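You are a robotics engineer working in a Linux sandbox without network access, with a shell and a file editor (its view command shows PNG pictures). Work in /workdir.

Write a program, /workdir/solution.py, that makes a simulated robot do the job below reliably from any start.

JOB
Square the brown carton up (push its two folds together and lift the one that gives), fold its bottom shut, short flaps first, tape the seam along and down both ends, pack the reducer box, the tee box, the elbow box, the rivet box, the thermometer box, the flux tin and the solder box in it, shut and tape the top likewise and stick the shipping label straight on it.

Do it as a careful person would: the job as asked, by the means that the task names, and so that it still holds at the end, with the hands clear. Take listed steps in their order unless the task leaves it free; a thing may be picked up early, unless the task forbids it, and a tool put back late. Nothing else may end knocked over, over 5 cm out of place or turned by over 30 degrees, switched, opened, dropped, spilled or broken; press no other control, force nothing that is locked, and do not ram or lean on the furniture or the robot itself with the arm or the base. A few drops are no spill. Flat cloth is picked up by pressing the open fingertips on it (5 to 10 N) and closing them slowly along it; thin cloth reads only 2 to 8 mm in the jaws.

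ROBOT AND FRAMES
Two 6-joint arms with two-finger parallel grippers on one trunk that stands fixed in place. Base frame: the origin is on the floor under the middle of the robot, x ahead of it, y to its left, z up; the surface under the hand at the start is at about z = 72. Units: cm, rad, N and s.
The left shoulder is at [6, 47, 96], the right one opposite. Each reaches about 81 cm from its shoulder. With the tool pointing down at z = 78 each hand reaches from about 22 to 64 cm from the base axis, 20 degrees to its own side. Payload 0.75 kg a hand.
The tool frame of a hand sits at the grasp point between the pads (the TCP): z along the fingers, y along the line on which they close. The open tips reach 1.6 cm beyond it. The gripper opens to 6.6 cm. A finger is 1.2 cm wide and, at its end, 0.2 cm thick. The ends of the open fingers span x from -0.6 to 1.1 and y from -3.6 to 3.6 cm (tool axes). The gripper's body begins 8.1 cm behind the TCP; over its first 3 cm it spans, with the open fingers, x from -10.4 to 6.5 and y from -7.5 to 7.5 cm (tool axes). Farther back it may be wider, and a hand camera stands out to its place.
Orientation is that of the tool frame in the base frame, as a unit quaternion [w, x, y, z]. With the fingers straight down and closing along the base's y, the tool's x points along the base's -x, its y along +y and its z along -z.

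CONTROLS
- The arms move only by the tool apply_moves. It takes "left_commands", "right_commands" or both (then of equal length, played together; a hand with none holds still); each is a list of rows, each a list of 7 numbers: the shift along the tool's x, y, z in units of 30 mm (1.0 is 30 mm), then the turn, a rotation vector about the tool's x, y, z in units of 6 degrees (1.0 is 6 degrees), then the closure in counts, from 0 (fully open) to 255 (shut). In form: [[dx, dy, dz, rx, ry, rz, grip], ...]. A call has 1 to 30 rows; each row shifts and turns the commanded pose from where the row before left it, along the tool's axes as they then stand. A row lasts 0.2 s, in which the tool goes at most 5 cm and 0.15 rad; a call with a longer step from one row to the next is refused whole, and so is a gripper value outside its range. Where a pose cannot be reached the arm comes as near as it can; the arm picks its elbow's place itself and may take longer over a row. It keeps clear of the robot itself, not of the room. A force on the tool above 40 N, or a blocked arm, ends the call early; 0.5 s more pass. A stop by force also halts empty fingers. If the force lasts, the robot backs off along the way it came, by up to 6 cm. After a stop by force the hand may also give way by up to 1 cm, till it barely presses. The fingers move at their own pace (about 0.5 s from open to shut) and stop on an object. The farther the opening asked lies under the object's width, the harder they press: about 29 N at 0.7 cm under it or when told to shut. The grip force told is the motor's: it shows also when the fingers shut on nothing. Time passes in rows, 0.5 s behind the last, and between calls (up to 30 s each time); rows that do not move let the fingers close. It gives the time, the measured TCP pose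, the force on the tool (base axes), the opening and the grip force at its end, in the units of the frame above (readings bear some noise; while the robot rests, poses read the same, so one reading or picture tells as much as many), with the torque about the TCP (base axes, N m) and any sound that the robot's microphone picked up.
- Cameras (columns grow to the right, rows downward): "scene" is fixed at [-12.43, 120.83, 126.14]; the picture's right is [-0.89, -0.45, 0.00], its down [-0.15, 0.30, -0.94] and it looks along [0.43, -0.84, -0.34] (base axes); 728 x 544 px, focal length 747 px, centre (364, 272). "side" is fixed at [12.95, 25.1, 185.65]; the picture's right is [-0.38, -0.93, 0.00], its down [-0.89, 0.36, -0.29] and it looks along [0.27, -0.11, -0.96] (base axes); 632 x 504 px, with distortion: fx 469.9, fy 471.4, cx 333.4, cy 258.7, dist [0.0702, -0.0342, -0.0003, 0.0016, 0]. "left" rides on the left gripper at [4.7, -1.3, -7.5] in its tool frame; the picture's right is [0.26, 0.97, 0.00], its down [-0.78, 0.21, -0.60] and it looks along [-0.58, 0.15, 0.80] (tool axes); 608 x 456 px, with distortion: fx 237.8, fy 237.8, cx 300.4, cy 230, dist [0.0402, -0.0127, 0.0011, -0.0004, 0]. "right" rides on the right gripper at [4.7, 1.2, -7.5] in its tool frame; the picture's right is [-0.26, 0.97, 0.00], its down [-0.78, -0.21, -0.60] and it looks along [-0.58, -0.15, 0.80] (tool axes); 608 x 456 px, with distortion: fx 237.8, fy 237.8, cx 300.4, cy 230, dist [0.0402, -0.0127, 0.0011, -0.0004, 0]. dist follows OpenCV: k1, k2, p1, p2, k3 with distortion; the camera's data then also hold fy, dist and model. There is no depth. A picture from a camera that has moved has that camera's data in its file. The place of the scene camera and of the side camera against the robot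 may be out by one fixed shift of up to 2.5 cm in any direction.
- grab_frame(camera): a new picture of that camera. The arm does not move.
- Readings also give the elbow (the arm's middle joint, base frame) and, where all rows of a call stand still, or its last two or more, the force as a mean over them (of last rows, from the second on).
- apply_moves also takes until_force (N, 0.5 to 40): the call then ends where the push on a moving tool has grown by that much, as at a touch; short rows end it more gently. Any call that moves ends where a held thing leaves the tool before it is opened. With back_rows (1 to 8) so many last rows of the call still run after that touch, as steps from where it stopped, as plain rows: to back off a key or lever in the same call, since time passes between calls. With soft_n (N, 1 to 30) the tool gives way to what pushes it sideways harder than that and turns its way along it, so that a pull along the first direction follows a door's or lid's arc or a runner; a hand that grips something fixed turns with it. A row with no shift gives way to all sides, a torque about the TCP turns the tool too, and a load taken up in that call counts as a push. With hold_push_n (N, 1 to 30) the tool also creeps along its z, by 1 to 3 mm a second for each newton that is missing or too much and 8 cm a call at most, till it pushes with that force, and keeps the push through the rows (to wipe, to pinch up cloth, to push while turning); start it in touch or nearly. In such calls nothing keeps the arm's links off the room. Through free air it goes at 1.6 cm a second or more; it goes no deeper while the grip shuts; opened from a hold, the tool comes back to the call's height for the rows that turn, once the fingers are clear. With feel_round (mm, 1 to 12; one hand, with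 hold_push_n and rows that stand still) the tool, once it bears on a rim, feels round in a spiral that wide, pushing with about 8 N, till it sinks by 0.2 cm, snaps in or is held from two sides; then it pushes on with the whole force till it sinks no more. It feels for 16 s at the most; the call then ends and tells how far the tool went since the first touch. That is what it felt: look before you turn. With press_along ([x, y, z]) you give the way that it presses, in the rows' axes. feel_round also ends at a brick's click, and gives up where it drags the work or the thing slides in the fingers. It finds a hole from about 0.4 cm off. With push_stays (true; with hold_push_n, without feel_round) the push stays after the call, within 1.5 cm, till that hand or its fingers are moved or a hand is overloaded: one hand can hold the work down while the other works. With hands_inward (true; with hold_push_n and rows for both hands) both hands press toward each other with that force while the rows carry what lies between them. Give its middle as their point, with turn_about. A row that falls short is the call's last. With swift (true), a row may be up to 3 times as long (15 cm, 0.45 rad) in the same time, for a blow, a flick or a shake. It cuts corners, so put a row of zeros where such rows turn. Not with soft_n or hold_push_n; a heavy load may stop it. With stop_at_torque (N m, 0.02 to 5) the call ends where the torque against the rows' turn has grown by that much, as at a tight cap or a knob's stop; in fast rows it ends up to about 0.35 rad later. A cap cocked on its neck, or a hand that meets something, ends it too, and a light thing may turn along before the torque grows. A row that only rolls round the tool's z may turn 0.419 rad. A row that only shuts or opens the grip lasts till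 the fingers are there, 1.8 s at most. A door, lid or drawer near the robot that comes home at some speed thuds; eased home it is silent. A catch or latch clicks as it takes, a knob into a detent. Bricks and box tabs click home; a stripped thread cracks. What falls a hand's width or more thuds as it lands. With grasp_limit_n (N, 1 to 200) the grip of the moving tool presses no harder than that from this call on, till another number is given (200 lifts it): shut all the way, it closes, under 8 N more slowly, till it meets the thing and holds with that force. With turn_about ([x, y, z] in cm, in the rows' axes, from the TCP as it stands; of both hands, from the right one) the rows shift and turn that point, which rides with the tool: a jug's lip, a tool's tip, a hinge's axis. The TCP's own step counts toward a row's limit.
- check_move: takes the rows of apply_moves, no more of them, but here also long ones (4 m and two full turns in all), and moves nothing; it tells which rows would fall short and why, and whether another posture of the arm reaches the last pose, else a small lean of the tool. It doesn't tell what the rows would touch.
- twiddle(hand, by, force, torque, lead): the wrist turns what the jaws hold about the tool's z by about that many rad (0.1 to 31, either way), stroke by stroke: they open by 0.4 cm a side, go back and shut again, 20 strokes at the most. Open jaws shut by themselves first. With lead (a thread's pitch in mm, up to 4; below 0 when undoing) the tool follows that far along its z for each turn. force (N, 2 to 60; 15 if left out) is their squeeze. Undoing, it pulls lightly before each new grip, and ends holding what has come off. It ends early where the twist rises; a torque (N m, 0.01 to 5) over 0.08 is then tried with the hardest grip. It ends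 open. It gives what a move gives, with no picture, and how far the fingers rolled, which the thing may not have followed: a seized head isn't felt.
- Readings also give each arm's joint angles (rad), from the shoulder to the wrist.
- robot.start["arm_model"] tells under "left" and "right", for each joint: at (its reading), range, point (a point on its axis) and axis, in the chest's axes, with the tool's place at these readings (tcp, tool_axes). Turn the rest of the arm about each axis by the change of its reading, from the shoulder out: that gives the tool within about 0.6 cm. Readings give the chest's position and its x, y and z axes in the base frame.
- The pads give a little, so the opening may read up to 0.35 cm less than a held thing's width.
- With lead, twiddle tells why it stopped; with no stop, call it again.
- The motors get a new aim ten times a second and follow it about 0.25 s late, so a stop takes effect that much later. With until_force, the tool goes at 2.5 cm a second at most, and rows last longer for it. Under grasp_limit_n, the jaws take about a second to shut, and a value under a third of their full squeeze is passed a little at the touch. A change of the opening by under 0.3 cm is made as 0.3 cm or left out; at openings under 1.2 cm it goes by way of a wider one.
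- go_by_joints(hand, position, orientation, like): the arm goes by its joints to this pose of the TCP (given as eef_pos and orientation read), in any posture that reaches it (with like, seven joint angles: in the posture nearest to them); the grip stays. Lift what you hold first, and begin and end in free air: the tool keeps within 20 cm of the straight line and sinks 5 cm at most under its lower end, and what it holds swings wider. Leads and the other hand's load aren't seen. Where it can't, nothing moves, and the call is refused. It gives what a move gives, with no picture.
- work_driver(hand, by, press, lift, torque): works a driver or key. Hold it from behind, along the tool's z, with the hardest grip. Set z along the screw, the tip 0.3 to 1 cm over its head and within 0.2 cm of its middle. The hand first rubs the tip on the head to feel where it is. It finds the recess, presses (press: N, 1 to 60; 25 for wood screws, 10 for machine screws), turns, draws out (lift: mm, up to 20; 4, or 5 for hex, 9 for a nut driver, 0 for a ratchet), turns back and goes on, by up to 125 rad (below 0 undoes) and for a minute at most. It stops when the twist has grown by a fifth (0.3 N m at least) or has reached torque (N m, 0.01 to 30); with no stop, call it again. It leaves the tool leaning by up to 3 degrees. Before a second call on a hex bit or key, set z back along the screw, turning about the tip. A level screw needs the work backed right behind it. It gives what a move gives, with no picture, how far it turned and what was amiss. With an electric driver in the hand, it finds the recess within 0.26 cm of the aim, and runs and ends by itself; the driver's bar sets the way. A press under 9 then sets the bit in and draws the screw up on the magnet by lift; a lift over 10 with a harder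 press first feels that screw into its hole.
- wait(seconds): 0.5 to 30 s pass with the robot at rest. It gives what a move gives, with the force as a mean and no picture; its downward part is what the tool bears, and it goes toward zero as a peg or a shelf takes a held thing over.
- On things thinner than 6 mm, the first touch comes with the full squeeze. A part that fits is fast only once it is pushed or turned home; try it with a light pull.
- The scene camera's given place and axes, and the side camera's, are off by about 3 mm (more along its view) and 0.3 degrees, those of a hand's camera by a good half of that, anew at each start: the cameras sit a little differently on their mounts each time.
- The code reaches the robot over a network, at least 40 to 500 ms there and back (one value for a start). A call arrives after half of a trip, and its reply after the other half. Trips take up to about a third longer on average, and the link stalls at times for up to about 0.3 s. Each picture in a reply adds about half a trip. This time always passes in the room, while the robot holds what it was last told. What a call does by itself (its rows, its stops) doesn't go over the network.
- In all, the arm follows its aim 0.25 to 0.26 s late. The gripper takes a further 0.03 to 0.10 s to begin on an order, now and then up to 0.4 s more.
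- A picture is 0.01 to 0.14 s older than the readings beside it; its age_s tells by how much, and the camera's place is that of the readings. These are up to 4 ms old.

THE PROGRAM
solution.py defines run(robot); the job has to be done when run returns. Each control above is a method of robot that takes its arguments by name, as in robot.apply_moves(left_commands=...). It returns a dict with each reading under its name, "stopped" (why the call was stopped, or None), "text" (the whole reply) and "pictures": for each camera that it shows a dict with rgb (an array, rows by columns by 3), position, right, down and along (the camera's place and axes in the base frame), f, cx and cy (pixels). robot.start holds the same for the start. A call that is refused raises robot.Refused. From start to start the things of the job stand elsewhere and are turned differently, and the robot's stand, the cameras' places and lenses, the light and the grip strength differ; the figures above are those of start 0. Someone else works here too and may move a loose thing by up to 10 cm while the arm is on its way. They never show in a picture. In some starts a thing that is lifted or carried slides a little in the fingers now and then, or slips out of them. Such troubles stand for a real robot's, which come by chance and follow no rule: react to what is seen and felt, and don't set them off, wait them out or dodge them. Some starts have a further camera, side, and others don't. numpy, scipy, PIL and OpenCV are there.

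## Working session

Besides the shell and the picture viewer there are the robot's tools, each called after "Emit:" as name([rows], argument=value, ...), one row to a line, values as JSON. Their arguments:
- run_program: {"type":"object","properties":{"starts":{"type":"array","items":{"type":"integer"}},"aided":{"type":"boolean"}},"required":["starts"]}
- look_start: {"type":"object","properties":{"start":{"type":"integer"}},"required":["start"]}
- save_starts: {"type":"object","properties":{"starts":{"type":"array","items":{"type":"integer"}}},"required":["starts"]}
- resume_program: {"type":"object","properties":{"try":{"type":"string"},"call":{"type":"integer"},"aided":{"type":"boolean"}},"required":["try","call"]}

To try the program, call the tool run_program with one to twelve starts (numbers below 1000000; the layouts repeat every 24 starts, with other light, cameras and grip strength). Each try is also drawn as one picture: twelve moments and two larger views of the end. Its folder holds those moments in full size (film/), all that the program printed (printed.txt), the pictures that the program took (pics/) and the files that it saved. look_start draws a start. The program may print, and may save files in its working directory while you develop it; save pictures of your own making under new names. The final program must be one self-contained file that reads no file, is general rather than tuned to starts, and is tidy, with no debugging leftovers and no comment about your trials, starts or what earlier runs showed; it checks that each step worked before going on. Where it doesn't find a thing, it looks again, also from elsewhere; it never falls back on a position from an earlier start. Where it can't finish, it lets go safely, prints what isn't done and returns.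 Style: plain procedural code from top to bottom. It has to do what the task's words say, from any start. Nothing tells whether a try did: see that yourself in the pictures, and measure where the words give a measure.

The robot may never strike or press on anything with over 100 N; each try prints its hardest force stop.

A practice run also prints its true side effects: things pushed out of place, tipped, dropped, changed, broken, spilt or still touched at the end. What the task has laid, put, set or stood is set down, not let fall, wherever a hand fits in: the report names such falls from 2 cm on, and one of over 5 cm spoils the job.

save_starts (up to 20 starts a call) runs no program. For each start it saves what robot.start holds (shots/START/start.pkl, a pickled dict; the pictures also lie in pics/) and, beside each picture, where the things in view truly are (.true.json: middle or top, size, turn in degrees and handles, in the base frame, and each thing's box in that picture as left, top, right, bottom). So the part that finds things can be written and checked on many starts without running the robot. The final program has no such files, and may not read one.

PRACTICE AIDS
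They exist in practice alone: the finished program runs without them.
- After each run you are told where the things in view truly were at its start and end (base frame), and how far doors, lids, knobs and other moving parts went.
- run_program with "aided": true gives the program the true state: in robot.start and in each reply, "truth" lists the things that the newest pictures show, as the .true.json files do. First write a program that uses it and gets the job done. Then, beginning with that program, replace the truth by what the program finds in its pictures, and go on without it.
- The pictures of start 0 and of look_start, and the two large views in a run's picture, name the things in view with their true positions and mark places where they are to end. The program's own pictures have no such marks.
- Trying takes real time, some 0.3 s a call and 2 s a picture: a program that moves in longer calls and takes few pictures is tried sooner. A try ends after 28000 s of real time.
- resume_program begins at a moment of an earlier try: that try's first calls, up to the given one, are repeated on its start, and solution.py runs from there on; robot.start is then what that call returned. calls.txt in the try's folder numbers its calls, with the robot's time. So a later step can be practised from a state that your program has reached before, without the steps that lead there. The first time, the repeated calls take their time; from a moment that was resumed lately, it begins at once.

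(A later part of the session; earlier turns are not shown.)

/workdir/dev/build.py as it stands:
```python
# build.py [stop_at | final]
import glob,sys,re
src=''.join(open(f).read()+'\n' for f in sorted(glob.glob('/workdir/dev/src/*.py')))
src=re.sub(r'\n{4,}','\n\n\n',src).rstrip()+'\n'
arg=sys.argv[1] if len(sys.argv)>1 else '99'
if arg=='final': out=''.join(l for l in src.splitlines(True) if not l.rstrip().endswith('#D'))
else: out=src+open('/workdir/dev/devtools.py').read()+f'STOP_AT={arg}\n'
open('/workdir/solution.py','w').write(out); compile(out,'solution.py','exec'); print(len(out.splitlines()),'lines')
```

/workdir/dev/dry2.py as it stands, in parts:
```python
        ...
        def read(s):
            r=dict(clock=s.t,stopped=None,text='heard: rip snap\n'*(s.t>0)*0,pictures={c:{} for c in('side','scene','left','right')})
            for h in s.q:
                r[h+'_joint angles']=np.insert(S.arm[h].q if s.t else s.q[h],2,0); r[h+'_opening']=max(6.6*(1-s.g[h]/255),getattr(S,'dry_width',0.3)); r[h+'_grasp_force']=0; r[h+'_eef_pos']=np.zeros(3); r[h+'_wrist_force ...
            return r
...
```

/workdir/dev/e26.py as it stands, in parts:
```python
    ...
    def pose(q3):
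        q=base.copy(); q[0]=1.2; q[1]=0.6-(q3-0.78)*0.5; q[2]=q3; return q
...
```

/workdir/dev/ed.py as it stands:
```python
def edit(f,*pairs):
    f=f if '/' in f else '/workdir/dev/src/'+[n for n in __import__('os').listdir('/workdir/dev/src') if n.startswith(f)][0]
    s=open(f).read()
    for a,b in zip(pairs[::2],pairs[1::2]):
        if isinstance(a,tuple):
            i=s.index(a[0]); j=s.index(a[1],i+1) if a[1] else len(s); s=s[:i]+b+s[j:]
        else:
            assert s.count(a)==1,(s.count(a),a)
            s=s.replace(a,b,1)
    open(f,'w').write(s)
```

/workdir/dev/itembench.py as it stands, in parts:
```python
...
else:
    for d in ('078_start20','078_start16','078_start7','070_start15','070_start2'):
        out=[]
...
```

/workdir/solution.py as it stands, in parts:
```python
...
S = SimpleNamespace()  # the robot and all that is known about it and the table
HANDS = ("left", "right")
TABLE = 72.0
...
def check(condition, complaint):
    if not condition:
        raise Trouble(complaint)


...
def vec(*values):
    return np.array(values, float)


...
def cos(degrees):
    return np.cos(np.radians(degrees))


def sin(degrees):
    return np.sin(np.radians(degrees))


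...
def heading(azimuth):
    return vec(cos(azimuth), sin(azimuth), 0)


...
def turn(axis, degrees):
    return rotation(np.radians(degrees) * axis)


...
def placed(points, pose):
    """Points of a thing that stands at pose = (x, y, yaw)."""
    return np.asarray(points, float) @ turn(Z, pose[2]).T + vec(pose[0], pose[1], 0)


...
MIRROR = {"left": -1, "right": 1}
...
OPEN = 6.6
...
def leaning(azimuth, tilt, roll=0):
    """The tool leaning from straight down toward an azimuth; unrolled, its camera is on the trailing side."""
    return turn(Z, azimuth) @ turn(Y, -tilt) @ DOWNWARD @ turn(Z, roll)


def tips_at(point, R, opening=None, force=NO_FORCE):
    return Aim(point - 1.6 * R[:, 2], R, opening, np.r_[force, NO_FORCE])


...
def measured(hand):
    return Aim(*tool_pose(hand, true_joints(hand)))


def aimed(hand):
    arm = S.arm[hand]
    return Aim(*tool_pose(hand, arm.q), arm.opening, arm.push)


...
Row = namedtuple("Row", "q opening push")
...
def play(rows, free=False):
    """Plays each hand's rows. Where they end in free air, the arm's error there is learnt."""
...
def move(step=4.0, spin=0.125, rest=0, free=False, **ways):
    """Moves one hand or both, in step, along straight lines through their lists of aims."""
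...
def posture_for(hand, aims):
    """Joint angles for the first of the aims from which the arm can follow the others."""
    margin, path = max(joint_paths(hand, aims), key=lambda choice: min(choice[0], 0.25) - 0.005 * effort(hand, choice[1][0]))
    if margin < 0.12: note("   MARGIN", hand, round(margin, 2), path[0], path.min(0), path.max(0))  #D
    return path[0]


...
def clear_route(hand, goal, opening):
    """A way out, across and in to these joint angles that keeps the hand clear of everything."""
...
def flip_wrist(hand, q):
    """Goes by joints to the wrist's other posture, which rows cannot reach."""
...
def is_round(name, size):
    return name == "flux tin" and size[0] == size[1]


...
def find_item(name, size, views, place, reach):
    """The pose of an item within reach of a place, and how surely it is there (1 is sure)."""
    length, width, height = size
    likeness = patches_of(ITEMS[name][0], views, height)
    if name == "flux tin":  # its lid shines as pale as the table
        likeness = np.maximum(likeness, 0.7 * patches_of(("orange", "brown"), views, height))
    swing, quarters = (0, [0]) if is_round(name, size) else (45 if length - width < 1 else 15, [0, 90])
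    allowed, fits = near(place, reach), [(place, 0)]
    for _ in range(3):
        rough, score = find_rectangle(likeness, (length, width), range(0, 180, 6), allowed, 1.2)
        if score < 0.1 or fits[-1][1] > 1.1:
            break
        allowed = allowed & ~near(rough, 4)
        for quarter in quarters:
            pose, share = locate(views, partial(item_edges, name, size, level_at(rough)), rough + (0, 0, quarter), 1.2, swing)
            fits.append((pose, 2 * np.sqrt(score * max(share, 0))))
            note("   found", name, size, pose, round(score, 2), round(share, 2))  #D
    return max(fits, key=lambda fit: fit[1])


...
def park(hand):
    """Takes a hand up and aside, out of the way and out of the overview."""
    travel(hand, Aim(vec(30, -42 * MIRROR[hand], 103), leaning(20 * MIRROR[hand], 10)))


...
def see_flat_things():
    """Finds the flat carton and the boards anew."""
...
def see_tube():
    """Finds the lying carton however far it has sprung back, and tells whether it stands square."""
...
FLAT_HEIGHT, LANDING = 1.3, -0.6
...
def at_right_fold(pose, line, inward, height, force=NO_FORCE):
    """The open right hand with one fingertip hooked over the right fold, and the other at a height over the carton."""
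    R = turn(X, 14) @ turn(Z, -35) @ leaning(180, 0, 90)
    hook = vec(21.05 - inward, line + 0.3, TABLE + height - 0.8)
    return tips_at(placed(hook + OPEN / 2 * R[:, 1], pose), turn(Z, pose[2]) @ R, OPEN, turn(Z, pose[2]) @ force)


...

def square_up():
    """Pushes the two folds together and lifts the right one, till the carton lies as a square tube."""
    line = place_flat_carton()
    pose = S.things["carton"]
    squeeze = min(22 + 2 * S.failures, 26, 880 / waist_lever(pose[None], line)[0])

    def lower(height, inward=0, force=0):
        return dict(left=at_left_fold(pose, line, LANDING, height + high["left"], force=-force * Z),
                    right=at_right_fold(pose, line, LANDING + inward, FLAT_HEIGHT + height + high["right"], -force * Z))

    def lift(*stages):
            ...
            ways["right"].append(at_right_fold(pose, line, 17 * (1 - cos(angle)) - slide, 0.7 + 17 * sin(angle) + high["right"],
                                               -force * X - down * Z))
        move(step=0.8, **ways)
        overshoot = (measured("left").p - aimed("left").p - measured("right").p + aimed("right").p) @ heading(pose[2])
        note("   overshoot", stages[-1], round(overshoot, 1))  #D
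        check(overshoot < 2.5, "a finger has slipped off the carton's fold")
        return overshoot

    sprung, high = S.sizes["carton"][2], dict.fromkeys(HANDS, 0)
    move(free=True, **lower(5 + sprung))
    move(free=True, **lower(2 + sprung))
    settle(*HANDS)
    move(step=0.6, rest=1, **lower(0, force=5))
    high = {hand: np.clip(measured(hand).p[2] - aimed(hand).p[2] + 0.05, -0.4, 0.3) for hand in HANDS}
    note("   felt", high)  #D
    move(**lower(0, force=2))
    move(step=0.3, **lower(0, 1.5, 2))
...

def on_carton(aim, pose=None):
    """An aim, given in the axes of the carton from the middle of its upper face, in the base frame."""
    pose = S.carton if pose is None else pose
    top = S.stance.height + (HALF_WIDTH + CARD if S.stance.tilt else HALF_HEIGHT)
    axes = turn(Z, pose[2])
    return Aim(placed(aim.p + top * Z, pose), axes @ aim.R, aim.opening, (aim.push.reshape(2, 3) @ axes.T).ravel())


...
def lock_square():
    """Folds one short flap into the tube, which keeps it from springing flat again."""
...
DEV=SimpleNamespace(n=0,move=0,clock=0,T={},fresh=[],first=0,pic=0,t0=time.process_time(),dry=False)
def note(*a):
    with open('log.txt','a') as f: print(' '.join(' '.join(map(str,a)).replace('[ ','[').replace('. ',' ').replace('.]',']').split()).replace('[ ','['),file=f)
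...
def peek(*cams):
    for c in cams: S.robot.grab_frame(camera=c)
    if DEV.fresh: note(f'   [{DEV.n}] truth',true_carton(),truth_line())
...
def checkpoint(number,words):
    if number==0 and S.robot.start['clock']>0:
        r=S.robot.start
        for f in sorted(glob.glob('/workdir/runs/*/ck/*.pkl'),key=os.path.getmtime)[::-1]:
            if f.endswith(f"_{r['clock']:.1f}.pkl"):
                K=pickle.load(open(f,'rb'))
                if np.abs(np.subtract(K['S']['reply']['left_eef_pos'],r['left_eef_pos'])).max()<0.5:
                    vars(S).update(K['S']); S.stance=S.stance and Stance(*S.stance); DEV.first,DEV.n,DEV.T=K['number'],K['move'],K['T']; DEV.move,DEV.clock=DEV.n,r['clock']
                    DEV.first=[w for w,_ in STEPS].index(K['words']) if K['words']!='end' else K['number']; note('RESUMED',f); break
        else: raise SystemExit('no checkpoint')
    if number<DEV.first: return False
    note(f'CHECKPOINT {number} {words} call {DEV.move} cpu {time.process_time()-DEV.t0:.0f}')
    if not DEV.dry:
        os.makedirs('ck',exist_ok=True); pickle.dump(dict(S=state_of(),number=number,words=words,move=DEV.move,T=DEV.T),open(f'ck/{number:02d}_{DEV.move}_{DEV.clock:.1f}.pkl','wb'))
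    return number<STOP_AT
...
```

```bash
cd /workdir/dev; sed -i "s/for d in ('078_start20','078_start16','078_start7','070_start15','070_start2'):/for d in ('078_start20','078_start7','079_start40','081_start24','084_start28'):/" itembench.py; (OMP_NUM_THREADS=1 timeout 400 python3 itembench.py survey > /tmp/s_new 2>&1 & OMP_NUM_THREADS=1 timeout 400 python3 itembench.py look > /tmp/l_new 2>&1; wait); cat /tmp/s_new /tmp/l_new; sed -n 225,262p ../runs/084_start34/log.txt | cut -c1-200; cat src/30_motion.py
```

```text
084_start34 flu 1.38 sol 1.39
084_start33 flu 1.02 sol 1.28
084_start28 flu 1.51 sol 1.32
084_start25 flu 1.28 sol 1.20
083_start54 flu 1.46 sol 0.90!!1.4,-1
083_start30 flu 1.39 sol 1.16
083_start26 flu 1.48 sol 1.28
/083_start2 flu 1.50 sol 1.33
082_start23 flu 1.38 sol 1.20
081_start24 flu 1.24 sol 1.23
079_start40 flu 0.95 sol 1.31
079_start35 flu 1.26 sol 1.04
079_start31 flu 1.12 sol 1.30
079_start27 flu 1.48 sol 1.30
/078_start7 flu 1.11 sol 1.43
078_start20 flu 1.40 sol 1.24
078_start16 flu 1.02 sol 1.45
078_start11 flu 1.33 sol 1.25
/072_start5 flu 1.40 sol 1.43
/071_start8 flu 1.36 sol 1.30
070_start15 flu 1.45 sol 1.32
/066_start4 flu 1.39 sol 1.45
066_start22 flu 1.35 sol 1.47
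078_start20 red 2.34 tee 2.29 elb 2.03 riv 2.54 the 2.18 flu 1.38 L:flu 1.64 flu 1.70 sol 1.73 sol 1.82
078_start7 red 2.42 tee 2.34 elb 2.19 riv 2.34 the 2.44 flu 1.59 L:sol 0.53!!29.3,-20 L:sol 0.91!!24.5,-22 L:sol 1.41 sol 0.47!!10.5,-20 L:sol 0.49!!28.8,-26 L:sol 0.95!!25.0,-21 L:sol 1.43 sol 0.00!!9.8,-20 L:sol 0.53!!28.6,-21 L:sol 0.94!!25.1,-21 L:sol 1.45 sol 0.39!!10.3,-21 L:sol 0.46!!28.6,-24 L:sol 0.99!!27.8,-20 L:sol 1.41 L:sol 0.00!!27.6,-9 L:sol 0.51!!23.2,-26
079_start40 red 2.28 tee 2.32 elb 2.11 riv 2.15 L:flu 1.45 riv 2.05 the 2.34 flu 1.33 sol 1.79 L:flu 0.81!!17.1,0 sol 1.96
081_start24 red 2.26 tee 2.18 elb 2.10 riv 2.36 L:flu 1.50 riv 2.25 the 2.29 flu 1.24 sol 1.89
084_start28 red 1.69 tee 2.07 elb 2.02 riv 1.86 the 2.20 flu 1.15 sol 1.58 L:flu 0.64!!55.3,0 sol 1.58 L:flu 0.62!!55.7,0 sol 1.62
[156 324] fold_near_flap:1746 l p[42.3 9.8 91.5] d[0.4 0.7 0.1] a1 F[-8 10 14] o6.60
[157 326] let_go:1684 r p[41.3 -7.3 94.5] d[0.1 -0.1 -0.6] a1 F[-7 -5 -1] o4.03
STRETCH let_go:1685 right 0.21
[158 327] let_go:1685 r p[43.2 -9.1 102.1] d[0.1 -0 -0.2] a0 F[-4 -3 -0] o4.03
[159 331] fold_near_flap:1751 r p[31.7 -8.7 101.2] d[0 -0 -0.1] a0 F[-3 -4 -1] o0.00
[160 332] fold_near_flap:1752 r p[32.9 -6.8 98.1] d[0 -0 0.1] a0 F[-2 -4 -0] o0.00
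[161 336] fold_near_flap:1753 r p[37.8 1.1 92.7] d[-0.1 0.2 0.7] a1 F[-8 -12 17] o0.00
[162 339] fold_near_flap:1754 r p[30.7 -10.4 109.9] d[0.1 0.1 0.1] a0 F[3 6 2] o0.00 l p[37.4 22 102.2] d[0.1 0.1 -0.1] a0 F[7 -3 1] o6.60
[163] SEEN fold_near_flap:1756 [39.9 3.5 148 ] [85 85 54 46] 0.60 moved [0.4 0 0.6] err [0.4 -0 -1 ] z 85.6 back b=53 front b=46 left b=89 left wall=88 right b=89
CHECKPOINT 5 tape the bottom seam call 162 cpu 42
swing 0 0.31
TROUBLE tape the bottom seam it found no way there; nothing moved
[166] truth (array([39.5, 3.5, 85.6]), 149.0) back b=53 front b=46 left b=89 left wall=88 right b=89
[167 342] stand_back:2306 r p[30.6 -10.5 109.8] d[-0 0 0] a0 F[2 2 -1] o2.50
[168 344] park:1142 r p[30.1 -41.9 103.1] d[0.1 0.1 0.1] a0 F[5 2 1] o2.50
[169 345] stand_back:2306 l p[37.4 22 102.2] d[0 0.2 -0.1] a0 F[5 -2 1] o6.60
[170 347] park:1142 l p[30.1 42 103.1] d[0.1 0 0.1] a0 F[3 -1 2] o6.60
[171 350] seam_is_taped:2014 r p[54.8 -13.9 92.8] d[0 0.2 0.2] a0 F[-0 1 2] o6.60
[172 352] seam_is_taped:2015 l p[24.8 21.2 94.8] d[-0.1 0.1 0.2] a0 F[1 0 3] o6.60
[173] SEEN seam_is_taped:2016 [39.6 3.6 149 ] [88 88 54 46] 0.63 moved [-0.2 0.1 1 ] err [0.1 0 0 ] z 85.6 left b=89 left wall=88 right b=89
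TAPE [[-24 10 -18 -15 -1 -1 -1] [6 7 -26 -20 -1 -2 -1]]
found gun [48.6 -17.3 -4.8] 0.6 0.63
swing 0 0.29
[177 359] take_gun:1873 r p[43.4 -30.6 90.7] d[-0.1 0 -0.8] a1 F[5 2 -2] o6.60
[178 360] take_gun:1873 r p[43.3 -20.7 85.4] d[-0.1 -0 -0.1] a0 F[-4 -3 1] o5.51
found gun [48.1 -17.3 -5.6] 0.7 0.54
gun err [-0.3 0.1 -1.6]
[181 362] take_gun:1881 r p[42.9 -19.7 79.6] d[-0.1 -0.3 -0 ] a1 F[0 0 3] o5.51
[182 363] take_gun:1882 r p[43.3 -18.8 75.7] d[0.2 -0.2 -0 ] a0 F[-4 -3 3] o5.51
[183 364] take_gun:1883 r p[43.4 -18.6 75.7] d[0.3 0 0 ] a0 F[-4 -3 2] o5.51
[184 365] take_gun:1883 r p[42.9 -18.9 75.4] d[-0.2 -0.2 -0.3] a1 F[4 3 -3] o5.51
[185 367] take_gun:1884 r p[42.8 -18.9 75.4] d[-0.3 -0.2 -0.3] a1 F[1 1 0] o2.18
[186 372] take_gun:1888 r p[49.6 -22.2 98.7] d[0.3 -0.1 -0.4] a2 F[1 0 -10] o2.18 tz28
[187 375] take_gun:1889 r p[59.1 -7.6 112.7] d[-0.1 0.1 -0.1] a1 F[-8 -4 -5] o2.18 tz16
[188 377] run_tape:1990 l p[32.5 7.7 99.9] d[-0.1 -0.1 -0.2] a0 F[0 0 3] o6.60
[189] SEEN run_tape:1991 [39.5 3.6 149.4] [88 88 54 46] 0.54 moved [-0.1 0 0.4] err [0 0.1 0.4] z 85.6 back b=53 front b=46 left b=89 left wall=88 right b=89
[190 378] run_tape:1992 l p[32.5 7.8 98.9] d[-0 0 -0.2] a1 F[-0 -0 3] o6.60
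[191 381] run_tape:1993 l p[32.3 7.6 92.8] d[-0.2 -0.2 0.1] a1 F[-2 -0 30] o6.50

# ---------------------------------------------------------------- poses to aim at

Aim = namedtuple("Aim", "p R opening push", defaults=(None, np.zeros(6)))  # push: force (N) and torque (N m)
NO_FORCE = np.zeros(3)


def leaning(azimuth, tilt, roll=0):
    """The tool leaning from straight down toward an azimuth; unrolled, its camera is on the trailing side."""
    return turn(Z, azimuth) @ turn(Y, -tilt) @ DOWNWARD @ turn(Z, roll)


def tips_at(point, R, opening=None, force=NO_FORCE):
    return Aim(point - 1.6 * R[:, 2], R, opening, np.r_[force, NO_FORCE])


def corner_at(point, R, opening=None, force=NO_FORCE):
    """Aims the fingertips' corners that lie away from the camera."""
    return tips_at(point + 0.6 * R[:, 0], R, opening, force)


def shifted(aim, shift):
    return Aim(aim.p + shift, aim.R, aim.opening)


def backed(aim, distance):
    return shifted(aim, -distance * aim.R[:, 2])


def measured(hand):
    return Aim(*tool_pose(hand, true_joints(hand)))


def aimed(hand):
    arm = S.arm[hand]
    return Aim(*tool_pose(hand, arm.q), arm.opening, arm.push)


def true_joints(hand):
    return joints_in(S.reply, hand) + joint_offsets(hand, S.errors[hand])


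def opening_of(hand):
    return S.reply[hand + "_opening"]


# ---------------------------------------------------------------- keeping clear

HAND_PARTS = {hand: [((-2.5, -7.5, -10.7), (2.5, 7.5, -8.1)), ((-2.8, -3, -22), (2.8, 3, -10.5)),
                     ((-10.8, -2.4, -13.8), (-2.5, 2.4, -10.2)),
                     ((4.2, 1.25 * m - 1.2, -9.4), (6.6, 1.25 * m + 1.2, -6.8))] for hand, m in MIRROR.items()}


def block_points(low, high):
    """Points along the edges of a block."""
    axes = [np.linspace(a, b, int((b - a) / 2) + 2) for a, b in zip(low, high)]
    points = grid(*axes)
    return points[((points == low) | (points == high)).sum(1) >= 2]


BODY_POINTS = {hand: np.vstack([block_points(*part) for part in parts]) for hand, parts in HAND_PARTS.items()}


def finger_points(opening):
    a, b, outer, s = grid([-1, 1], [-1, 1], [0, 1], [0, 1, 2, 3, 4, 5, 6, 8]).T
    stout = np.minimum(s, 6)
    return np.column_stack([a * (0.6 + 0.36 * stout), b * (opening / 2 + outer * (0.2 + 0.4 * stout)), 1.6 - s])


def hand_points(hand, opening, load=None):
    """Points on a hand and on the blocks that it carries, in the tool's axes."""
    load = S.arm[hand].load if load is None else load
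    return np.vstack([finger_points(opening), BODY_POINTS[hand]] + [block_points(*part) for part in load])


def hand_blocks(hand, aim):
    wide = S.arm[hand].opening / 2
    fingers = [((-1.4, -wide - 1, -1.5), (1.4, wide + 1, 1.6)), ((-2.6, -wide - 2.4, -8), (2.6, wide + 2.4, -1.5))]
    return [(aim.p, aim.R, low, high) for low, high in HAND_PARTS[hand] + fingers + S.arm[hand].load]


def gaps(points, blocks):
    """The distance of each point from the nearest block, given as origin, axes and two corners."""
    return np.min([gap_to_block((points - origin) @ R, low, high) for origin, R, low, high in blocks], 0)


def room(points, aims, blocks):
    """The least distance from the blocks of points that ride with the tool, at each of these poses."""
    return gaps(np.array([aim[0] + points @ aim[1].T for aim in aims]), blocks).min(1)


# ---------------------------------------------------------------- moving

Row = namedtuple("Row", "q opening push")


def adopt(hand):
    """Takes the pose in which the arm stands as the commanded one, as the robot does after a stop."""
    arm = S.arm[hand]
    arm.q, arm.sent = true_joints(hand), tool_pose(hand, joints_in(S.reply, hand))
    arm.push, arm.way, arm.bias = np.zeros((3, 6))


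def as_read(hand, q):
    return np.clip(q - joint_offsets(hand, S.errors[hand]) - S.arm[hand].bias, LOWEST + 0.004, HIGHEST - 0.004)


def command(hand, row):
    """The robot's row for these joint angles, led by what friction, weight and the push take away."""
    arm = S.arm[hand]
    arm.way = np.clip(arm.way + (row.q - arm.q) / 0.002, -1, 1)
    offsets = joint_offsets(hand, S.errors[hand])
    arm.q, arm.opening, arm.push = np.clip(row.q, LOWEST + offsets, HIGHEST + offsets), row.opening, row.push
    weight = norm(wrist_of(hand, *tool_pose(hand, row.q))[:2]) / 9.5
    lead = np.radians(vec(0.12, 0.15 + 0.09 * weight, 0.47, 0.2, 0.25, 0.12) * arm.way - vec(0, 0.1 * weight, 0, 0, 0, 0))
    if row.push.any():
        lead += GIVE * (jacobian(hand, row.q).T @ row.push)
    (p0, R0), (p, R) = arm.sent, tool_pose(hand, as_read(hand, row.q + lead))
    shift, spin = (p - p0) @ R0, rotvec_of(R0.T @ R)
    shift *= 4.95 / max(norm(shift), 4.95)
    spin *= 0.149 / max(norm(spin), 0.149)
    arm.sent = p0 + R0 @ shift, R0 @ rotation(spin)
    return [*map(float, shift / 3), *map(float, np.degrees(spin) / 6), float(np.clip(255 * (1 - row.opening / OPEN), 0, 255))]


def play(rows, free=False):
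    """Plays each hand's rows. Where they end in free air, the arm's error there is learnt."""
    count = max(map(len, rows.values()))
    audit(rows)  #D
    for first in range(0, count, 30):
        commands = {hand + "_commands": [command(hand, own[min(i, len(own) - 1)]) for i in range(first, min(first + 30, count))]
                    for hand, own in rows.items()}
        S.reply = S.robot.apply_moves(**commands)
        S.heard += re.findall(r"\w+", S.reply["text"].partition("heard:")[2].partition("\n")[0])
        report(rows)  #D
        for hand in HANDS:
            if S.reply["stopped"] or (hand in rows and hand + " hand out of reach" in S.reply["text"]):
                adopt(hand)
        check(not S.reply["stopped"], S.reply["stopped"])
    for hand in rows if free else ():
        S.arm[hand].bias += np.clip(true_joints(hand) - S.arm[hand].q, -0.03, 0.03) * vec(0.6, 0.6, 0.6, 0.2, 0.6, 0.2)


def straight_rows(hand, q, start, aim, count):
    spin = rotvec_of(start.R.T @ aim.R)
    rows = []
    for share in np.arange(1, count + 1) / count:
        q = posture_near(hand, start.p + share * (aim.p - start.p), start.R @ rotation(share * spin), q)
        rows.append(Row(q, start.opening if aim.opening is None else aim.opening, start.push + share * (aim.push - start.push)))
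    return rows


def rows_needed(start, aim, step, spin=0.125):
    steps = norm(aim.p - start.p) / step, norm(rotvec_of(start.R.T @ aim.R)) / spin, norm(aim.push - start.push) / 3
    return int(max(steps) + 0.999) or 1


def move(step=4.0, spin=0.125, rest=0, free=False, **ways):
    """Moves one hand or both, in step, along straight lines through their lists of aims."""
    ways = {hand: way if isinstance(way, list) else [way] for hand, way in ways.items()}
    rows = {hand: [Row(S.arm[hand].q, S.arm[hand].opening, S.arm[hand].push)] for hand in ways}
    for i in range(max(map(len, ways.values()))):
        legs = {hand: (Aim(*tool_pose(hand, rows[hand][-1].q), *rows[hand][-1][1:]), way[min(i, len(way) - 1)])
                for hand, way in ways.items()}
        count = max(rows_needed(*leg, step, spin) for leg in legs.values())
        for hand, leg in legs.items():
            rows[hand] += straight_rows(hand, rows[hand][-1].q, *leg, count)
    play({hand: own[1:] + own[-1:] * rest for hand, own in rows.items()}, free)


def set_fingers(hand, opening):
    arm = S.arm[hand]
    play({hand: [Row(arm.q, opening, arm.push)] * 4})


def settle(*hands):
    """Brings hands in free air closer to their aims."""
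    for _ in range(2):
        astray = [hand for hand in hands if norm(measured(hand).p - aimed(hand).p) > 0.2]
        for hand in astray:
            lag = S.arm[hand].q - true_joints(hand)
            S.arm[hand].way = np.where(np.abs(lag) > 0.002, np.sign(lag), S.arm[hand].way)
        if astray:
            play({hand: [Row(S.arm[hand].q, S.arm[hand].opening, S.arm[hand].push)] * 2 for hand in astray}, True)


def joint_paths(hand, aims):
    """For both postures of the wrist: the room (rad) to joint limits, stretched elbow and wrist, and the path."""
    paths = []
    for q in postures(hand, aims[0].p, aims[0].R):
        path = [q]
        for start, aim in zip(aims, aims[1:]):
            path += [row.q for row in straight_rows(hand, path[-1], start, aim, rows_needed(start, aim, 5, 0.25))]
        read = np.array(path) - joint_offsets(hand, S.errors[hand])
        margins = read - LOWEST, HIGHEST - read, read[:, 2] - ELBOW_BEND, np.abs(read[:, 4])
        paths.append((min(margin.min() for margin in margins), np.array(path)))
    return paths


def effort(hand, q):
    """How much it takes to get to these joint angles."""
    return np.abs(q - S.arm[hand].q).sum() + 3 * (q[4] * S.arm[hand].q[4] < 0)


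def posture_for(hand, aims):
    """Joint angles for the first of the aims from which the arm can follow the others."""
    margin, path = max(joint_paths(hand, aims), key=lambda choice: min(choice[0], 0.25) - 0.005 * effort(hand, choice[1][0]))
    if margin < 0.12: note("   MARGIN", hand, round(margin, 2), path[0], path.min(0), path.max(0))  #D
    return path[0]


def ease(hand, aims):
    """How much room (rad), up to what is ample, the joints have along these aims."""
    return min(0.4, max(margin for margin, _ in joint_paths(hand, aims)))


def joint_rows(hand, start, goal):
    poses = [Aim(*tool_pose(hand, q)) for q in np.linspace(start, goal, 11)]
    speed = max(max(norm(b.p - a.p) / 4.2, norm(rotvec_of(a.R.T @ b.R)) / 0.13) for a, b in zip(poses, poses[1:]))
    return list(np.linspace(start, goal, int(max(10 * speed, np.abs(goal - start).max() / 0.16)) + 2)[1:])


def detour(hand, q, shift):
    """Joint angles along a straight line from q."""
    start = Aim(*tool_pose(hand, q))
    return [q] + [row.q for row in straight_rows(hand, q, start, shifted(start, shift), int(norm(shift) / 4) + 1)]


def clear_route(hand, goal, opening):
    """A way out, across and in to these joint angles that keeps the hand clear of everything."""
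    other = HANDS[hand == "left"]
    blocks = obstacles() + hand_blocks(other, aimed(other))
    points = hand_points(hand, max(opening, S.arm[hand].opening))
    aside = -MIRROR[hand] * Y
    shifts = [0 * Z, 6 * Z, 12 * Z, 6 * Z + 10 * aside, 19 * Z, 14 * Z + 18 * aside]
    wanted = min(3.0, room(points, [tool_pose(hand, q) for q in (S.arm[hand].q, goal)], blocks).min() - 0.2)
    best = (-np.inf, [], [goal], [])
    for out, back in sorted(itertools.product(shifts, shifts), key=lambda pair: norm(pair[0]) + norm(pair[1])):
        leaving, coming = detour(hand, S.arm[hand].q, out), detour(hand, goal, back)[::-1]
        between = joint_rows(hand, leaving[-1], coming[0])
        read = np.array(leaving[1:] + coming[:-1]).reshape(-1, 6) - joint_offsets(hand, S.errors[hand])
        if (read < LOWEST - 0.1).any() or (read > HIGHEST + 0.1).any():
            continue
        ends = room(points, [tool_pose(hand, q) for q in leaving + coming], blocks).min() - wanted
        middle = room(points, [tool_pose(hand, q) for q in between], blocks)
        share = np.linspace(0, 1, len(middle))
        score = min(ends, (middle - np.minimum(3.0, wanted + 1.0 * len(middle) * np.minimum(share, 1 - share))).min())
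        if score > best[0]:
            best = (score, leaving[1:] if out.any() else [], between, coming[1:] if back.any() else [])
        if score >= 0:
            break
    if best[0] < 0: note("   ROUTE", hand, round(best[0], 1), round(wanted, 1))  #D
    check(best[0] > -3, f"the {hand} hand finds no clear way")
    return best[1:]


def flip_wrist(hand, q):
    """Goes by joints to the wrist's other posture, which rows cannot reach."""
    arm = S.arm[hand]
    read = as_read(hand, q)
    p, R = tool_pose(hand, read)
    S.reply = S.robot.go_by_joints(hand=hand, position=p.tolist(), like=np.insert(read, 2, 0).tolist(),
                                   orientation=np.roll(Rotation.from_matrix(R).as_quat(), 1).tolist())
    arm.q, arm.sent = q, (p, R)
    report([hand])  #D
    if S.reply["stopped"]:
        adopt(hand)
    check(not S.reply["stopped"], S.reply["stopped"])


def travel(hand, *aims, goal=None):
    """Takes a hand through free air to the first aim, in a posture that also suits the later ones."""
    goal = posture_for(hand, aims) if goal is None else goal
    opening = S.arm[hand].opening if aims[0].opening is None else aims[0].opening
    leaving, between, coming = clear_route(hand, goal, opening)
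    rows = [Row(q, S.arm[hand].opening, aims[0].push) for q in leaving]
    if goal[4] * S.arm[hand].q[4] < 0:
        if rows:
            play({hand: rows})
        flip_wrist(hand, between[-1])
        rows, between = [], between[-1:]
    play({hand: rows + [Row(q, opening, aims[0].push) for q in between + coming]}, True)
```

```bash
cd /workdir/dev; cat src/80_tape.py src/95_run.py
```

```text
# ---------------------------------------------------------------- taping

GRIP_AT, GRIP_AXES, GUN_MIDDLE, GUN_WEIGHT = vec(-4.8, -1.8, -0.4), np.diag([1.0, -1, -1]), vec(3.1, -0.5, 0), 4.6
WALL = HALF_LENGTH + CARD + 1.15  # how far from the carton's middle the roller is on an end wall
GUN_LOAD = [np.sort([GRIP_AXES @ (corner - GRIP_AT) for corner in part], 0) for part in GUN_PARTS]
HANDLE_HULL = (grid([-14.95, -2.15], [-2.45, -1.15], [-1.4, 1.4])[:, None]
               + [0.45 * unit(v) for v in grid(*[(-1, 0, 1)] * 3) if v.any()]).reshape(-1, 3)


def gun_in_hand(seat):
    """The gun's place and axes in the tool's, as it has pivoted, twisted and slid two ways in the fingers."""
    R = turn(Y, seat[0]) @ turn(Z, seat[1]) @ GRIP_AXES
    return Aim(vec(seat[2], 0, seat[3]) - R @ GRIP_AT, R)


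def holding_gun(origin, axes, weight=4, force=NO_FORCE):
    """The right hand's aim that brings the gun to a pose, with a force at its roller."""
    gun = gun_in_hand(S.seat)
    R = axes @ gun.R.T
    p = origin - R @ gun.p
    torque = np.cross(origin + axes @ ROLLER - p, force) + np.cross(origin + axes @ GUN_MIDDLE - p, weight * Z)
    return Aim(p, R, 0, np.r_[force + weight * Z, torque / 100])


def rolled_over(pose, swing, share, up=0):
    """The gun on its way from its side onto its roller, which stays on the board so that the gun can't droop."""
    late = max(0, share - 0.12) / 0.88
    axes = turn(Z, pose[2] + swing * late) @ turn(Y, 40 * late) @ turn(X, 90 * share)
    corner = axes @ (ROLLER - 2.9 * Z)
    origin = placed(ROLLER + 3 * min(1, late / 0.35) * Y, pose) - corner + (BOARD + 1.15 * norm(axes[2, :2]) + up) * Z
    aim = holding_gun(origin, axes, 4 if up else 2.5)
    return aim._replace(push=aim.push * (1, 1, 1, 0, 0, 0))


def at_roller(x, z, pitch, forward=0, upward=0, y=0):
    """The gun's roller at a place along the seam, with its handle raised by the pitch."""
    along = -X * cos(pitch) - Z * sin(pitch)
    axes = np.column_stack([along, np.cross(Y, along), Y])
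    return on_carton(holding_gun(vec(x, y, z) - axes @ ROLLER, axes, force=vec(forward, 0, upward)))


def gun_point(point):
    """A point of the held gun, in the axes of the carton."""
    hand, gun = measured("right"), gun_in_hand(S.seat)
    return in_carton(hand.p + hand.R @ (gun.p + gun.R @ point))


def feel_twist():
    """Tells how far the gun's handle has twisted in the fingers from how far it has forced them apart."""
    S.seat[1] = S.last_wall * np.interp(opening_of("right") - S.snug, (0.01, 0.04, 0.19, 0.55, 1.0), (0, 3, 9, 20, 30))


def see_grip():
    """Finds from the outline of its red handle how the gun sits in the fingers."""
    view, hand = look("right"), measured("right")
    red = np.clip((-0.04 - view.green) / 0.1, 0, 1) * (view.light > 3) - 0.5

    def handle(seat):
        gun = gun_in_hand(seat)
        return silhouette(view, hand.p + (gun.p + HANDLE_HULL @ gun.R.T) @ hand.R.T)

    seat = climb(lambda seat: (handle(seat) * red).sum() - 20 * norm(seat / vec(20, 5, 1, 1)) ** 2, np.zeros(4), vec(-6, 4, 0.6, 0.6))
    check(np.average(red, weights=handle(seat)) > 0.25, "the tape gun is not in the hand")
    S.seat = seat * vec(0.6, 0, 1.4, 0)  # the outline overstates the pivot and understates the slide
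    feel_twist()
    compare_grip(seat)  #D


def across_seam(view, image, places, reach):
    """The image along lines across the seam, in steps of 1 mm; each place is an x and a z in the carton's axes."""
    top = on_carton(Aim(0 * Z, np.eye(3)))
    points = np.array([vec(x, 0, z) + np.outer(span(reach, 0.1), Y) for x, z in places])
    return np.nan_to_num(sample(image, project(view, top.p + points @ top.R.T)))


def see_roller_on_seam():
    """Sights along the seam with the left hand's camera, and corrects the roller's place across it."""
    view, roller = look("left"), gun_point(ROLLER)
    light = np.median(across_seam(view, view.light, [(x, CARD) for x in np.arange(-6, 0, 0.4)], 2.4), 0)
    seam = span(2, 0.1)[np.argmax(np.minimum(light[:-8], light[8:]) - light[4:-4])]
    warmth = np.percentile(across_seam(view, view.warmth, [(roller[0] + 1, roller[2] + dz) for dz in span(1, 0.2)], 9), 65, 0)
    contrast = np.convolve(warmth, np.r_[[-0.1] * 5, [0] * 3, [1 / 45] * 45, [0] * 3, [-0.1] * 5], "valid")
    off = span(6, 0.1)[contrast.argmax()] - seam
    note("   sight seam", round(seam, 1), "off", round(off, 1), "model", roller, "contrast", round(contrast.max(), 2))  #D
    check(contrast.max() > 0.3, "the tape gun's roller is not over the seam")
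    S.seat[3] -= off - roller[1]
    return off


def take_gun():
    """Takes the tape gun by its handle and stands it up."""
    def way(pose, swing):
        grasp = rolled_over(pose, swing, 0)
        grasp = Aim(grasp.p, turn(heading(pose[2]), 11) @ grasp.R, 5.5)
        return ([backed(grasp, 10), backed(grasp, 4), grasp] + [rolled_over(pose, swing, share) for share in np.linspace(0.15, 0.85, 7)]
                + [rolled_over(pose, swing, 1, up) for up in (3, 10)] + [at_roller(-21, 3, 85)])

    def merit(pose, swing):
        aims = way(pose, swing) + seam
        blocks = blocks_of(["label feeder"]) + carton_blocks(S.carton, S.flaps)
        free = room(hand_points("right", 2.2, GUN_LOAD), aims[3:-4], blocks).min()
        return min(ease("right", aims), 0.15) + 0.1 * min(free, 2) - 0.001 * abs(swing + 30)

    S.seat, S.last_wall = np.zeros(4), -1
    seam = [at_roller(-WALL, -4.5, 120), at_roller(10, 1.3, 85), at_roller(WALL, -4.5, 15)]
    if S.failures:
        seen = find_gun(overview(), (S.things["tape board"] + S.carton) / 2, 40)
        check(seen is not None, "the tape gun is not to be seen")
        S.things["tape gun"] = seen
    for _ in range(3):
        pose = S.things["tape gun"]
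        swing = max(range(-50, 11, 10), key=lambda swing: merit(pose, swing))
        note("   swing", swing, round(merit(pose, swing), 2))  #D
        travel("right", *way(pose, swing), *seam)
        seen = find_gun(overview() + [look("right")], pose, 14)
        check(seen is not None, "the tape gun is not to be seen")
        S.things["tape gun"] = seen
        compare_gun(seen)  #D
        if norm((seen - pose) * vec(1, 1, 0.2)) < 1.5:
            break
    aims = way(seen, swing)
    move(free=True, right=aims[1])
    move(step=1.5, right=aims[2])
    settle("right")
    set_fingers("right", 0)
    check(1.7 < opening_of("right") < 2.6, "the fingers have missed the tape gun's handle")
    S.snug = opening_of("right")
    S.arm["right"].load, S.arm["right"].put_back = GUN_LOAD, partial(put_gun_back, S.things.pop("tape gun"), swing)
    move(step=2, spin=0.1, right=aims[3:-1])
    move(step=3, spin=0.1, right=aims[-1])
    S.snug = min(S.snug, opening_of("right"))


def put_gun_back(pose, swing):
    """Takes the gun round the carton's near side and lays it down where it was."""
    x, y, z = gun_point(ROLLER)
    if abs(y) < 12 and z < 2:
        aside = shifted(aimed("right"), 2.5 * np.sign(x) * (z < 0) * heading(S.carton[2]))
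        move(step=1.5, right=[aside, shifted(aside, (3 - z) * Z)])
    if abs(y) < 12:
        move(step=3, spin=0.1, right=[at_roller(x, 3, 85, y=14), at_roller(min(x, -12), 3, 85, y=14)])
    see_grip()
    move(step=3, spin=0.1, right=[rolled_over(pose, swing, 1, 12), rolled_over(pose, swing, 0.85, 3)])
    S.seat[1] = 0  # the handle twists back once the roller rests on the board
    move(step=2, spin=0.1, right=[rolled_over(pose, swing, share) for share in np.linspace(0.85, 0.13, 7)])
    check(measured("right").p[2] < GUN_LIES + 3, "the tape gun does not come down on its board")
    move(rest=3, right=Aim(*aimed("right")[:2], 4.5))
    S.arm["right"].load, S.arm["right"].put_back, S.things["tape gun"] = [], None, pose
    move(right=backed(aimed("right"), 12))


def on_both_flaps(height, force=0):
    return on_carton(tips_at(vec(7.5, 0, height), leaning(180, 25), OPEN, -force * Z))


def beside_seam(height, force=0):
    return on_carton(corner_at(vec(-3, -5.8, height), leaning(120, 30), 3, -force * Z))


def roll(loose, *way, step=0.5, rest=0, y=0):
    """Takes the roller along a way; `loose` marks the axes in which nothing holds it, so that its error is corrected."""
    dx, dy, dz = S.lead
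    move(step=step, rest=rest, right=[at_roller(x + dx, z + dz, *more, y=y + dy) for x, z, *more in way])
    S.lead = S.lead + 0.8 * np.clip(vec(way[-1][0], y, way[-1][1]) - gun_point(ROLLER), -1.5, 1.5) * loose
    feel_twist()
    note("   roller", vec(*way[-1]), gun_point(ROLLER), "lead", S.lead, "twist", round(S.seat[1], 1), "wall", round(wall_force(), 1))  #D
    return gun_point(ROLLER)


def wall_force():
    """The force along the seam on the roller, from the wrist's torque that the gun's weight does not account for."""
    grip, torque = gun_point(GRIP_AT), 100 * measured("right").R[:, 2] @ S.reply["right_wrist_torque"]
    return (torque - GUN_WEIGHT * (grip - gun_point(GUN_MIDDLE))[0]) / (grip - gun_point(ROLLER))[2]


def roll_on_wall(side, heights, pitches):
    """Rolls the tape onto the far (-1) or near (1) end wall with a steady force. Returns where the wall was felt."""
    aside = 0.2 - 0.7 * side  # the wall's push swings the roller sideways by as much
    roll(X + Y + Z, (side * (WALL + 2), heights[0], pitches[0]), step=1.5, y=aside)
    S.last_wall, push, felt, twist = side, 3 - side, [], 0
    S.heard.clear()
    for z, pitch in zip(heights, pitches):
        for _ in range(10):
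            place = roll(Y + Z, (side * WALL, z, pitch, -side * push), rest=1, y=aside)
            lacking = 5.2 - side * wall_force()
            push += np.clip(lacking, -2, 2.5)
            check(side * place[0] > WALL - 3 and abs(S.seat[1]) < 28, "the roller finds no hold on the end wall")
            felt += [place[0]] * int(lacking < 2.5)
            yielded, twist = S.seat[1] - twist, S.seat[1]
            S.seat[1] += 0.6 * yielded * (abs(twist) < 14)  # the handle goes on twisting till it lies against the fingers
            if lacking < 0.6 and abs(place[2] - z) < 0.6:
                break
        probe()  #D
    check(felt and "rip" in S.heard, "the tape does not take on the end wall")
    return np.mean(felt)


def start_tape():
    """Starts the tape on the far end wall and brings it over the edge. Returns how far the carton was off along the seam."""
    S.lead = np.zeros(3)
    roll(X + Y + Z, (-WALL - 2.5, 2.5, 105), step=2)
    see_grip()
    see_roller_on_seam()
    off = np.clip(roll_on_wall(-1, np.linspace(-4.3, -1.3, 4), [114] * 4) + WALL, -1.5, 1.5)
    S.seat[1] = 0
    roll(Y, (off - WALL - 0.7, -1.3, 112))
    roll(Y, (off - WALL - 0.5, 2, 105), (off - 10.3, 2.5, 85), step=1.2)
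    see_grip()
    for _ in range(4):
        place = roll(X + Y + Z, (off - 10.3, 2.5, 85))
        if abs(see_roller_on_seam()) < 0.6 and abs(place[0] - off + 10.3) < 0.6:
            break
    return off


def finish_tape():
    """Takes the tape down the near end wall, with the handle as low as the robot's body allows, and cuts it."""
    heights = np.linspace(-1, -4.3, 4)
    pitches = np.interp(on_carton(Aim(0 * Z, np.eye(3))).p[2] + heights, (77.5, 81.5), (39, 24))
    roll(Y, (gun_point(ROLLER)[0], 3, 80), (WALL + 1, 3, pitches[0]), (WALL + 2, 2, pitches[0]), step=1.2)
    roll_on_wall(1, heights, pitches)
    S.heard.clear()
    for pitch in (46, 53, 58):
        if "snap" not in S.heard:
            roll(Y + Z, (WALL, -4.5, pitch, -2), y=-0.5)
    roll(Y, (WALL + 3, -4.5, 55), (WALL + 3, 3.5, 55), (WALL + 3, 3.5, 85), step=1.5)


def run_tape():
    """Holds the long flaps shut with the left hand and runs the gun along the seam."""
    travel("left", on_both_flaps(8), on_both_flaps(0), beside_seam(3))
    confirm_carton()
    move(free=True, left=on_both_flaps(7))
    move(step=1, left=[on_both_flaps(5.3), on_both_flaps(3, 8), on_both_flaps(0.7, 16), on_both_flaps(0.6, 20)])
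    check(tips_of("left")[2] < 1.5, "the long flaps do not close")
    see_carton(90, 90, 90, 90)
    off = start_tape()
    S.heard.clear()
    roll(Y, (off - 10.3, 1.35, 85, 0, -12), rest=1)
    for x in (-7, -3):
        roll(X + Y, (off + x, 1.35, 85, 0.5, -12), step=0.7)
    check("rip" in S.heard and "snap" not in S.heard, "the tape does not run off the roll")
    move(step=1.5, left=[on_both_flaps(0.6), on_both_flaps(5), on_carton(tips_at(vec(9, -11, 5), leaning(150, 25)))])
    for x in (3, 8, 10.3):
        roll(X + Y, (off + x, 1.35, 85, 0.5, -12), step=0.8)
    probe()  #D
    move(step=2.5, free=True, left=beside_seam(4))
    move(step=1, left=[beside_seam(0.2), beside_seam(0.2, 15)])
    finish_tape()
    move(left=[beside_seam(0.2), beside_seam(5), shifted(beside_seam(5), vec(0, 22, 8))])


def seam_is_taped():
    """Whether each hand's camera sees tape on its half of the seam and down its end wall."""
    travel("right", on_carton(Aim(vec(-22, 7, 2), leaning(-35, 20), OPEN)))
    travel("left", on_carton(Aim(vec(22, -7, 4), leaning(145, 20), OPEN)))
    see_carton(88, 88, (42, 90), (42, 90))
    contrasts = []
    for hand in HANDS:
        places = [(x, CARD) for x in (0, 3.5, 7, 10.5)] + [(HALF_LENGTH + CARD, z) for z in (-1.2, -2.4, -3.6)]
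        view = look(hand)
        warmth = across_seam(view, view.warmth, np.multiply(places, (-MIRROR[hand], 1)), 6.5)
        contrasts += list(np.median(warmth[:, 52:79], 1) - np.percentile(np.c_[warmth[:, :22], warmth[:, -22:]], 75, 1))
    note("   TAPE", np.round(100 * np.array(contrasts)).reshape(2, -1))  #D
    if np.max(np.reshape(contrasts, (2, -1))[:, :4]) > 0.3:
        S.flaps = [90] * 4
    return min(contrasts) > 0.2


def tape_seam():
    if not (S.failures and seam_is_taped()):
        take_gun()
        run_tape()
        S.arm["right"].put_back()
        check(seam_is_taped(), "the tape does not lie all along the seam and down both ends")

# ---------------------------------------------------------------- the job

TRIES = 4


def closing(end):
    return [(f"fold the short {end} flaps and the far one", fold_first_flaps), (f"fold the near {end} flap", fold_near_flap),
            (f"tape the {end} seam", tape_seam)]


STEPS = [("look over the table", survey), ("square the carton up", square_and_lock), ("stand it on its top", stand_up),
         *closing("bottom"), ("turn the carton over", turn_over), ("spread the top flaps", spread_long_flaps),
         *[(f"pack the {name}", partial(pack, name)) for name in ITEMS],
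         *closing("top"), ("stick the label on", stick_label)]


def begin(robot):
    S.robot, S.reply, S.heard = robot, robot.start, []
    S.overview = "side" if "side" in robot.start["pictures"] else "scene"
    S.errors = {"left": np.zeros(12), "right": np.zeros(12), S.overview: np.zeros(6)}
    S.wood, S.board, S.things, S.stance, S.back, S.background = {}, {}, {}, None, 59.0, 0
    S.sizes = {name: item[1:] for name, item in ITEMS.items()} | {name: (*size, 0) for name, size in FLAT_THINGS.items()}
    S.arm = {hand: SimpleNamespace(opening=OPEN, load=[], put_back=None) for hand in HANDS}
    for hand in HANDS:
        adopt(hand)


def stand_back(hand):
    """Puts back what a hand still holds, lets go and takes the hand out of the way."""
    arm = S.arm[hand]
    for _ in range(3):
        with suppress(Trouble, S.robot.Refused):
            if arm.put_back:
                move(rest=3, **{hand: shifted(aimed(hand), 0 * Z)})
                if opening_of(hand) > 1:
                    arm.put_back()
                arm.load, arm.put_back = [], None
            loose = Aim(*aimed(hand)[:2], max(arm.opening, 2.5))
            move(rest=2, **{hand: loose})
            if loose.p[2] < 100:
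                move(step=2, **{hand: shifted(backed(loose, 7), 3 * Z)})
            park(hand)
            return


def carry_out(words, step):
    """Tries a step a few times, each time from what is then seen. Tells whether it was done."""
    for S.failures in range(TRIES):
        try:
            step()
            return True
        except (Trouble, S.robot.Refused) as trouble:
            print(f"Trying to {words}: {trouble}")
            note("TROUBLE", words, trouble, S.reply["text"][:300] if S.reply["stopped"] else ""); peek("side", "scene")  #D
        for hand in reversed(HANDS):
            stand_back(hand)
        if any(arm.put_back for arm in S.arm.values()):
            break
    return False


def run(robot):
    robot = Spy(robot)  #D
    begin(robot)
    for number, (words, step) in enumerate(STEPS):
        if not checkpoint(number, words): continue  #D
        if not carry_out(words, step):
            print("Not done:", "; ".join(words for words, _ in STEPS[number:]))
            return
    checkpoint(len(STEPS), "end")  #D
    print("The carton is packed, taped and labelled.")
```

```bash
cd /workdir/dev; cat > /tmp/e.py <<'EOF'
exec(open('ed.py').read())
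edit('55','fits.append((pose, 2 * np.sqrt(score * max(share, 0))))','fits.append((pose, (2 if is_round(name, size) else 1.5) * np.sqrt(score * max(share, 0))))')
edit('30',
('def travel(hand','    play({hand: rows + [Row(q, opening'),
'''def travel(hand, *aims, goal=None, may_park=True):
    """Takes a hand through free air to the first aim, in a posture that also suits the later ones."""
    goal = posture_for(hand, aims) if goal is None else goal
    opening = S.arm[hand].opening if aims[0].opening is None else aims[0].opening
    leaving, between, coming = clear_route(hand, goal, opening)
    rows = [Row(q, S.arm[hand].opening, aims[0].push) for q in leaving]
    if goal[4] * S.arm[hand].q[4] < 0:
        if rows:
            play({hand: rows})
        try:
            flip_wrist(hand, between[-1])
        except S.robot.Refused:
            check(may_park, f"the {hand} wrist cannot turn over")
            park(hand)
            return travel(hand, *aims, goal=goal, may_park=False)
        rows, between = [], between[-1:]
''')
edit('60','leaning(20 * MIRROR[hand], 10)))','leaning(20 * MIRROR[hand], 10)), may_park=False)')
EOF
python3 /tmp/e.py; grep -n "goal=" src/*.py | head; cd ..; python3 dev/build.py 2; cat > /tmp/x.py <<'EOF'
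s=open('/workdir/solution.py').read()
a=s.index('    sprung, high = S.sizes["carton"][2], dict.fromkeys(HANDS, 0)'); b=s.index('def on_carton(')
new='''    high = dict.fromkeys(HANDS, 0)
    def stage(angle, force, V, up=0, down=0, inward=0):
        tilt, roll = V.get("tilt", 28), V.get("roll", 0)
        R = leaning(pose[2], tilt, roll)
        C = np.array([a * 0.6 * R[:, 0] + b * 0.2 * R[:, 1] for a in (1, -1) for b in (1, -1)])
        lead = (C @ heading(pose[2])).max()
        F = turn(Z, pose[2]) @ (force * X - Z * (force > 0) - down * Z)
        L = tips_at(placed((LANDING - 20.5 - lead, line, TABLE - C[:, 2].min() + up + high["left"] + V.get("ldz", 0) * (force > 0)), pose), R, 0, F)
        h = 0.7 + 17 * sin(angle) + up + high["right"] + V.get("rdz", 0) * (force > 0)
        A = at_right_fold(pose, line, 17 * (1 - cos(angle)) - LANDING if force else LANDING + inward, h, -force * X + Z * (angle > 2) - down * Z)
        hook = A.p + A.R @ vec(0, -OPEN / 2, 1.6)
        T = turn(turn(Z, pose[2]) @ Y, V.get("under", 0))
        return L, A._replace(p=hook + T @ (A.p - hook), R=T @ A.R)
    def go(V, *stages, step=0.8, **k):
        ways = list(zip(*[stage(*s[:2], V, *s[2:]) for s in stages]))
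        move(step=step, left=list(ways[0]), right=list(ways[1]), **k)
    for V in VARIANTS:
        high = dict.fromkeys(HANDS, 0)
        go(V, (2, 0, 2.5), free=True, step=3)
        go(V, (2, 0, 0, 5), step=0.6, rest=1)
        high = {hand: np.clip(measured(hand).p[2] - aimed(hand).p[2] + 0.05, -0.4, 0.3) for hand in HANDS}
        go(V, (2, 0, 0, 2), (2, 0, 0, 2, 1.5), step=0.4)
        go(V, (2, 6), (2, 11), (V.get("lift", 10), 10))
        out = []
        for f in (12, 16, 20, 24):
            go(V, (V.get("lift", 10), f), rest=1); peek("side")
            out.append(DEV.T["left wall"]["now"])
            if out[-1] > 4 or abs(S.reply["left_wrist_force"][1] - S.reply["right_wrist_force"][1]) < f: break
        note("RESULT", V, out, round(S.reply["left_wrist_force"][1]), round(S.reply["right_wrist_force"][1]), [round(float(h), 2) for h in high.values()])
        go(V, (10, 8), (2, 8), (2, 0, 0, 0, 1), (2, 0, 0.3), (2, 0, 2.5))
        see_flat_things(); pose = S.things["carton"]
    raise SystemExit


VARIANTS = [{}, dict(tilt=32), dict(tilt=36), dict(tilt=32, roll=35), dict(tilt=36, roll=55), dict(under=6), dict(under=-3), dict(under=6, rdz=0.35), dict(rdz=0.3), dict(tilt=24), {}]


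'''
s=s[:a]+new.replace('    raise SystemExit\n','')+s[b:]
s=s.replace('''        square_up()
        lock_square()
        check(see_tube(), "the carton has sprung back")''','''        square_up()''')
open('/workdir/solution.py','w').write(s)
EOF
python3 /tmp/x.py; grep -n "STOP_AT" solution.py; python3 -c "import ast;ast.parse(open('/workdir/solution.py').read())"
```

```text
src/30_motion.py:271:def travel(hand, *aims, goal=None, may_park=True):
src/30_motion.py:285:            return travel(hand, *aims, goal=goal, may_park=False)
src/70_carton.py:413:def hold_near_flap(hand, goal=None):
2469 lines
2481:    return number<STOP_AT
2482:STOP_AT=2
```

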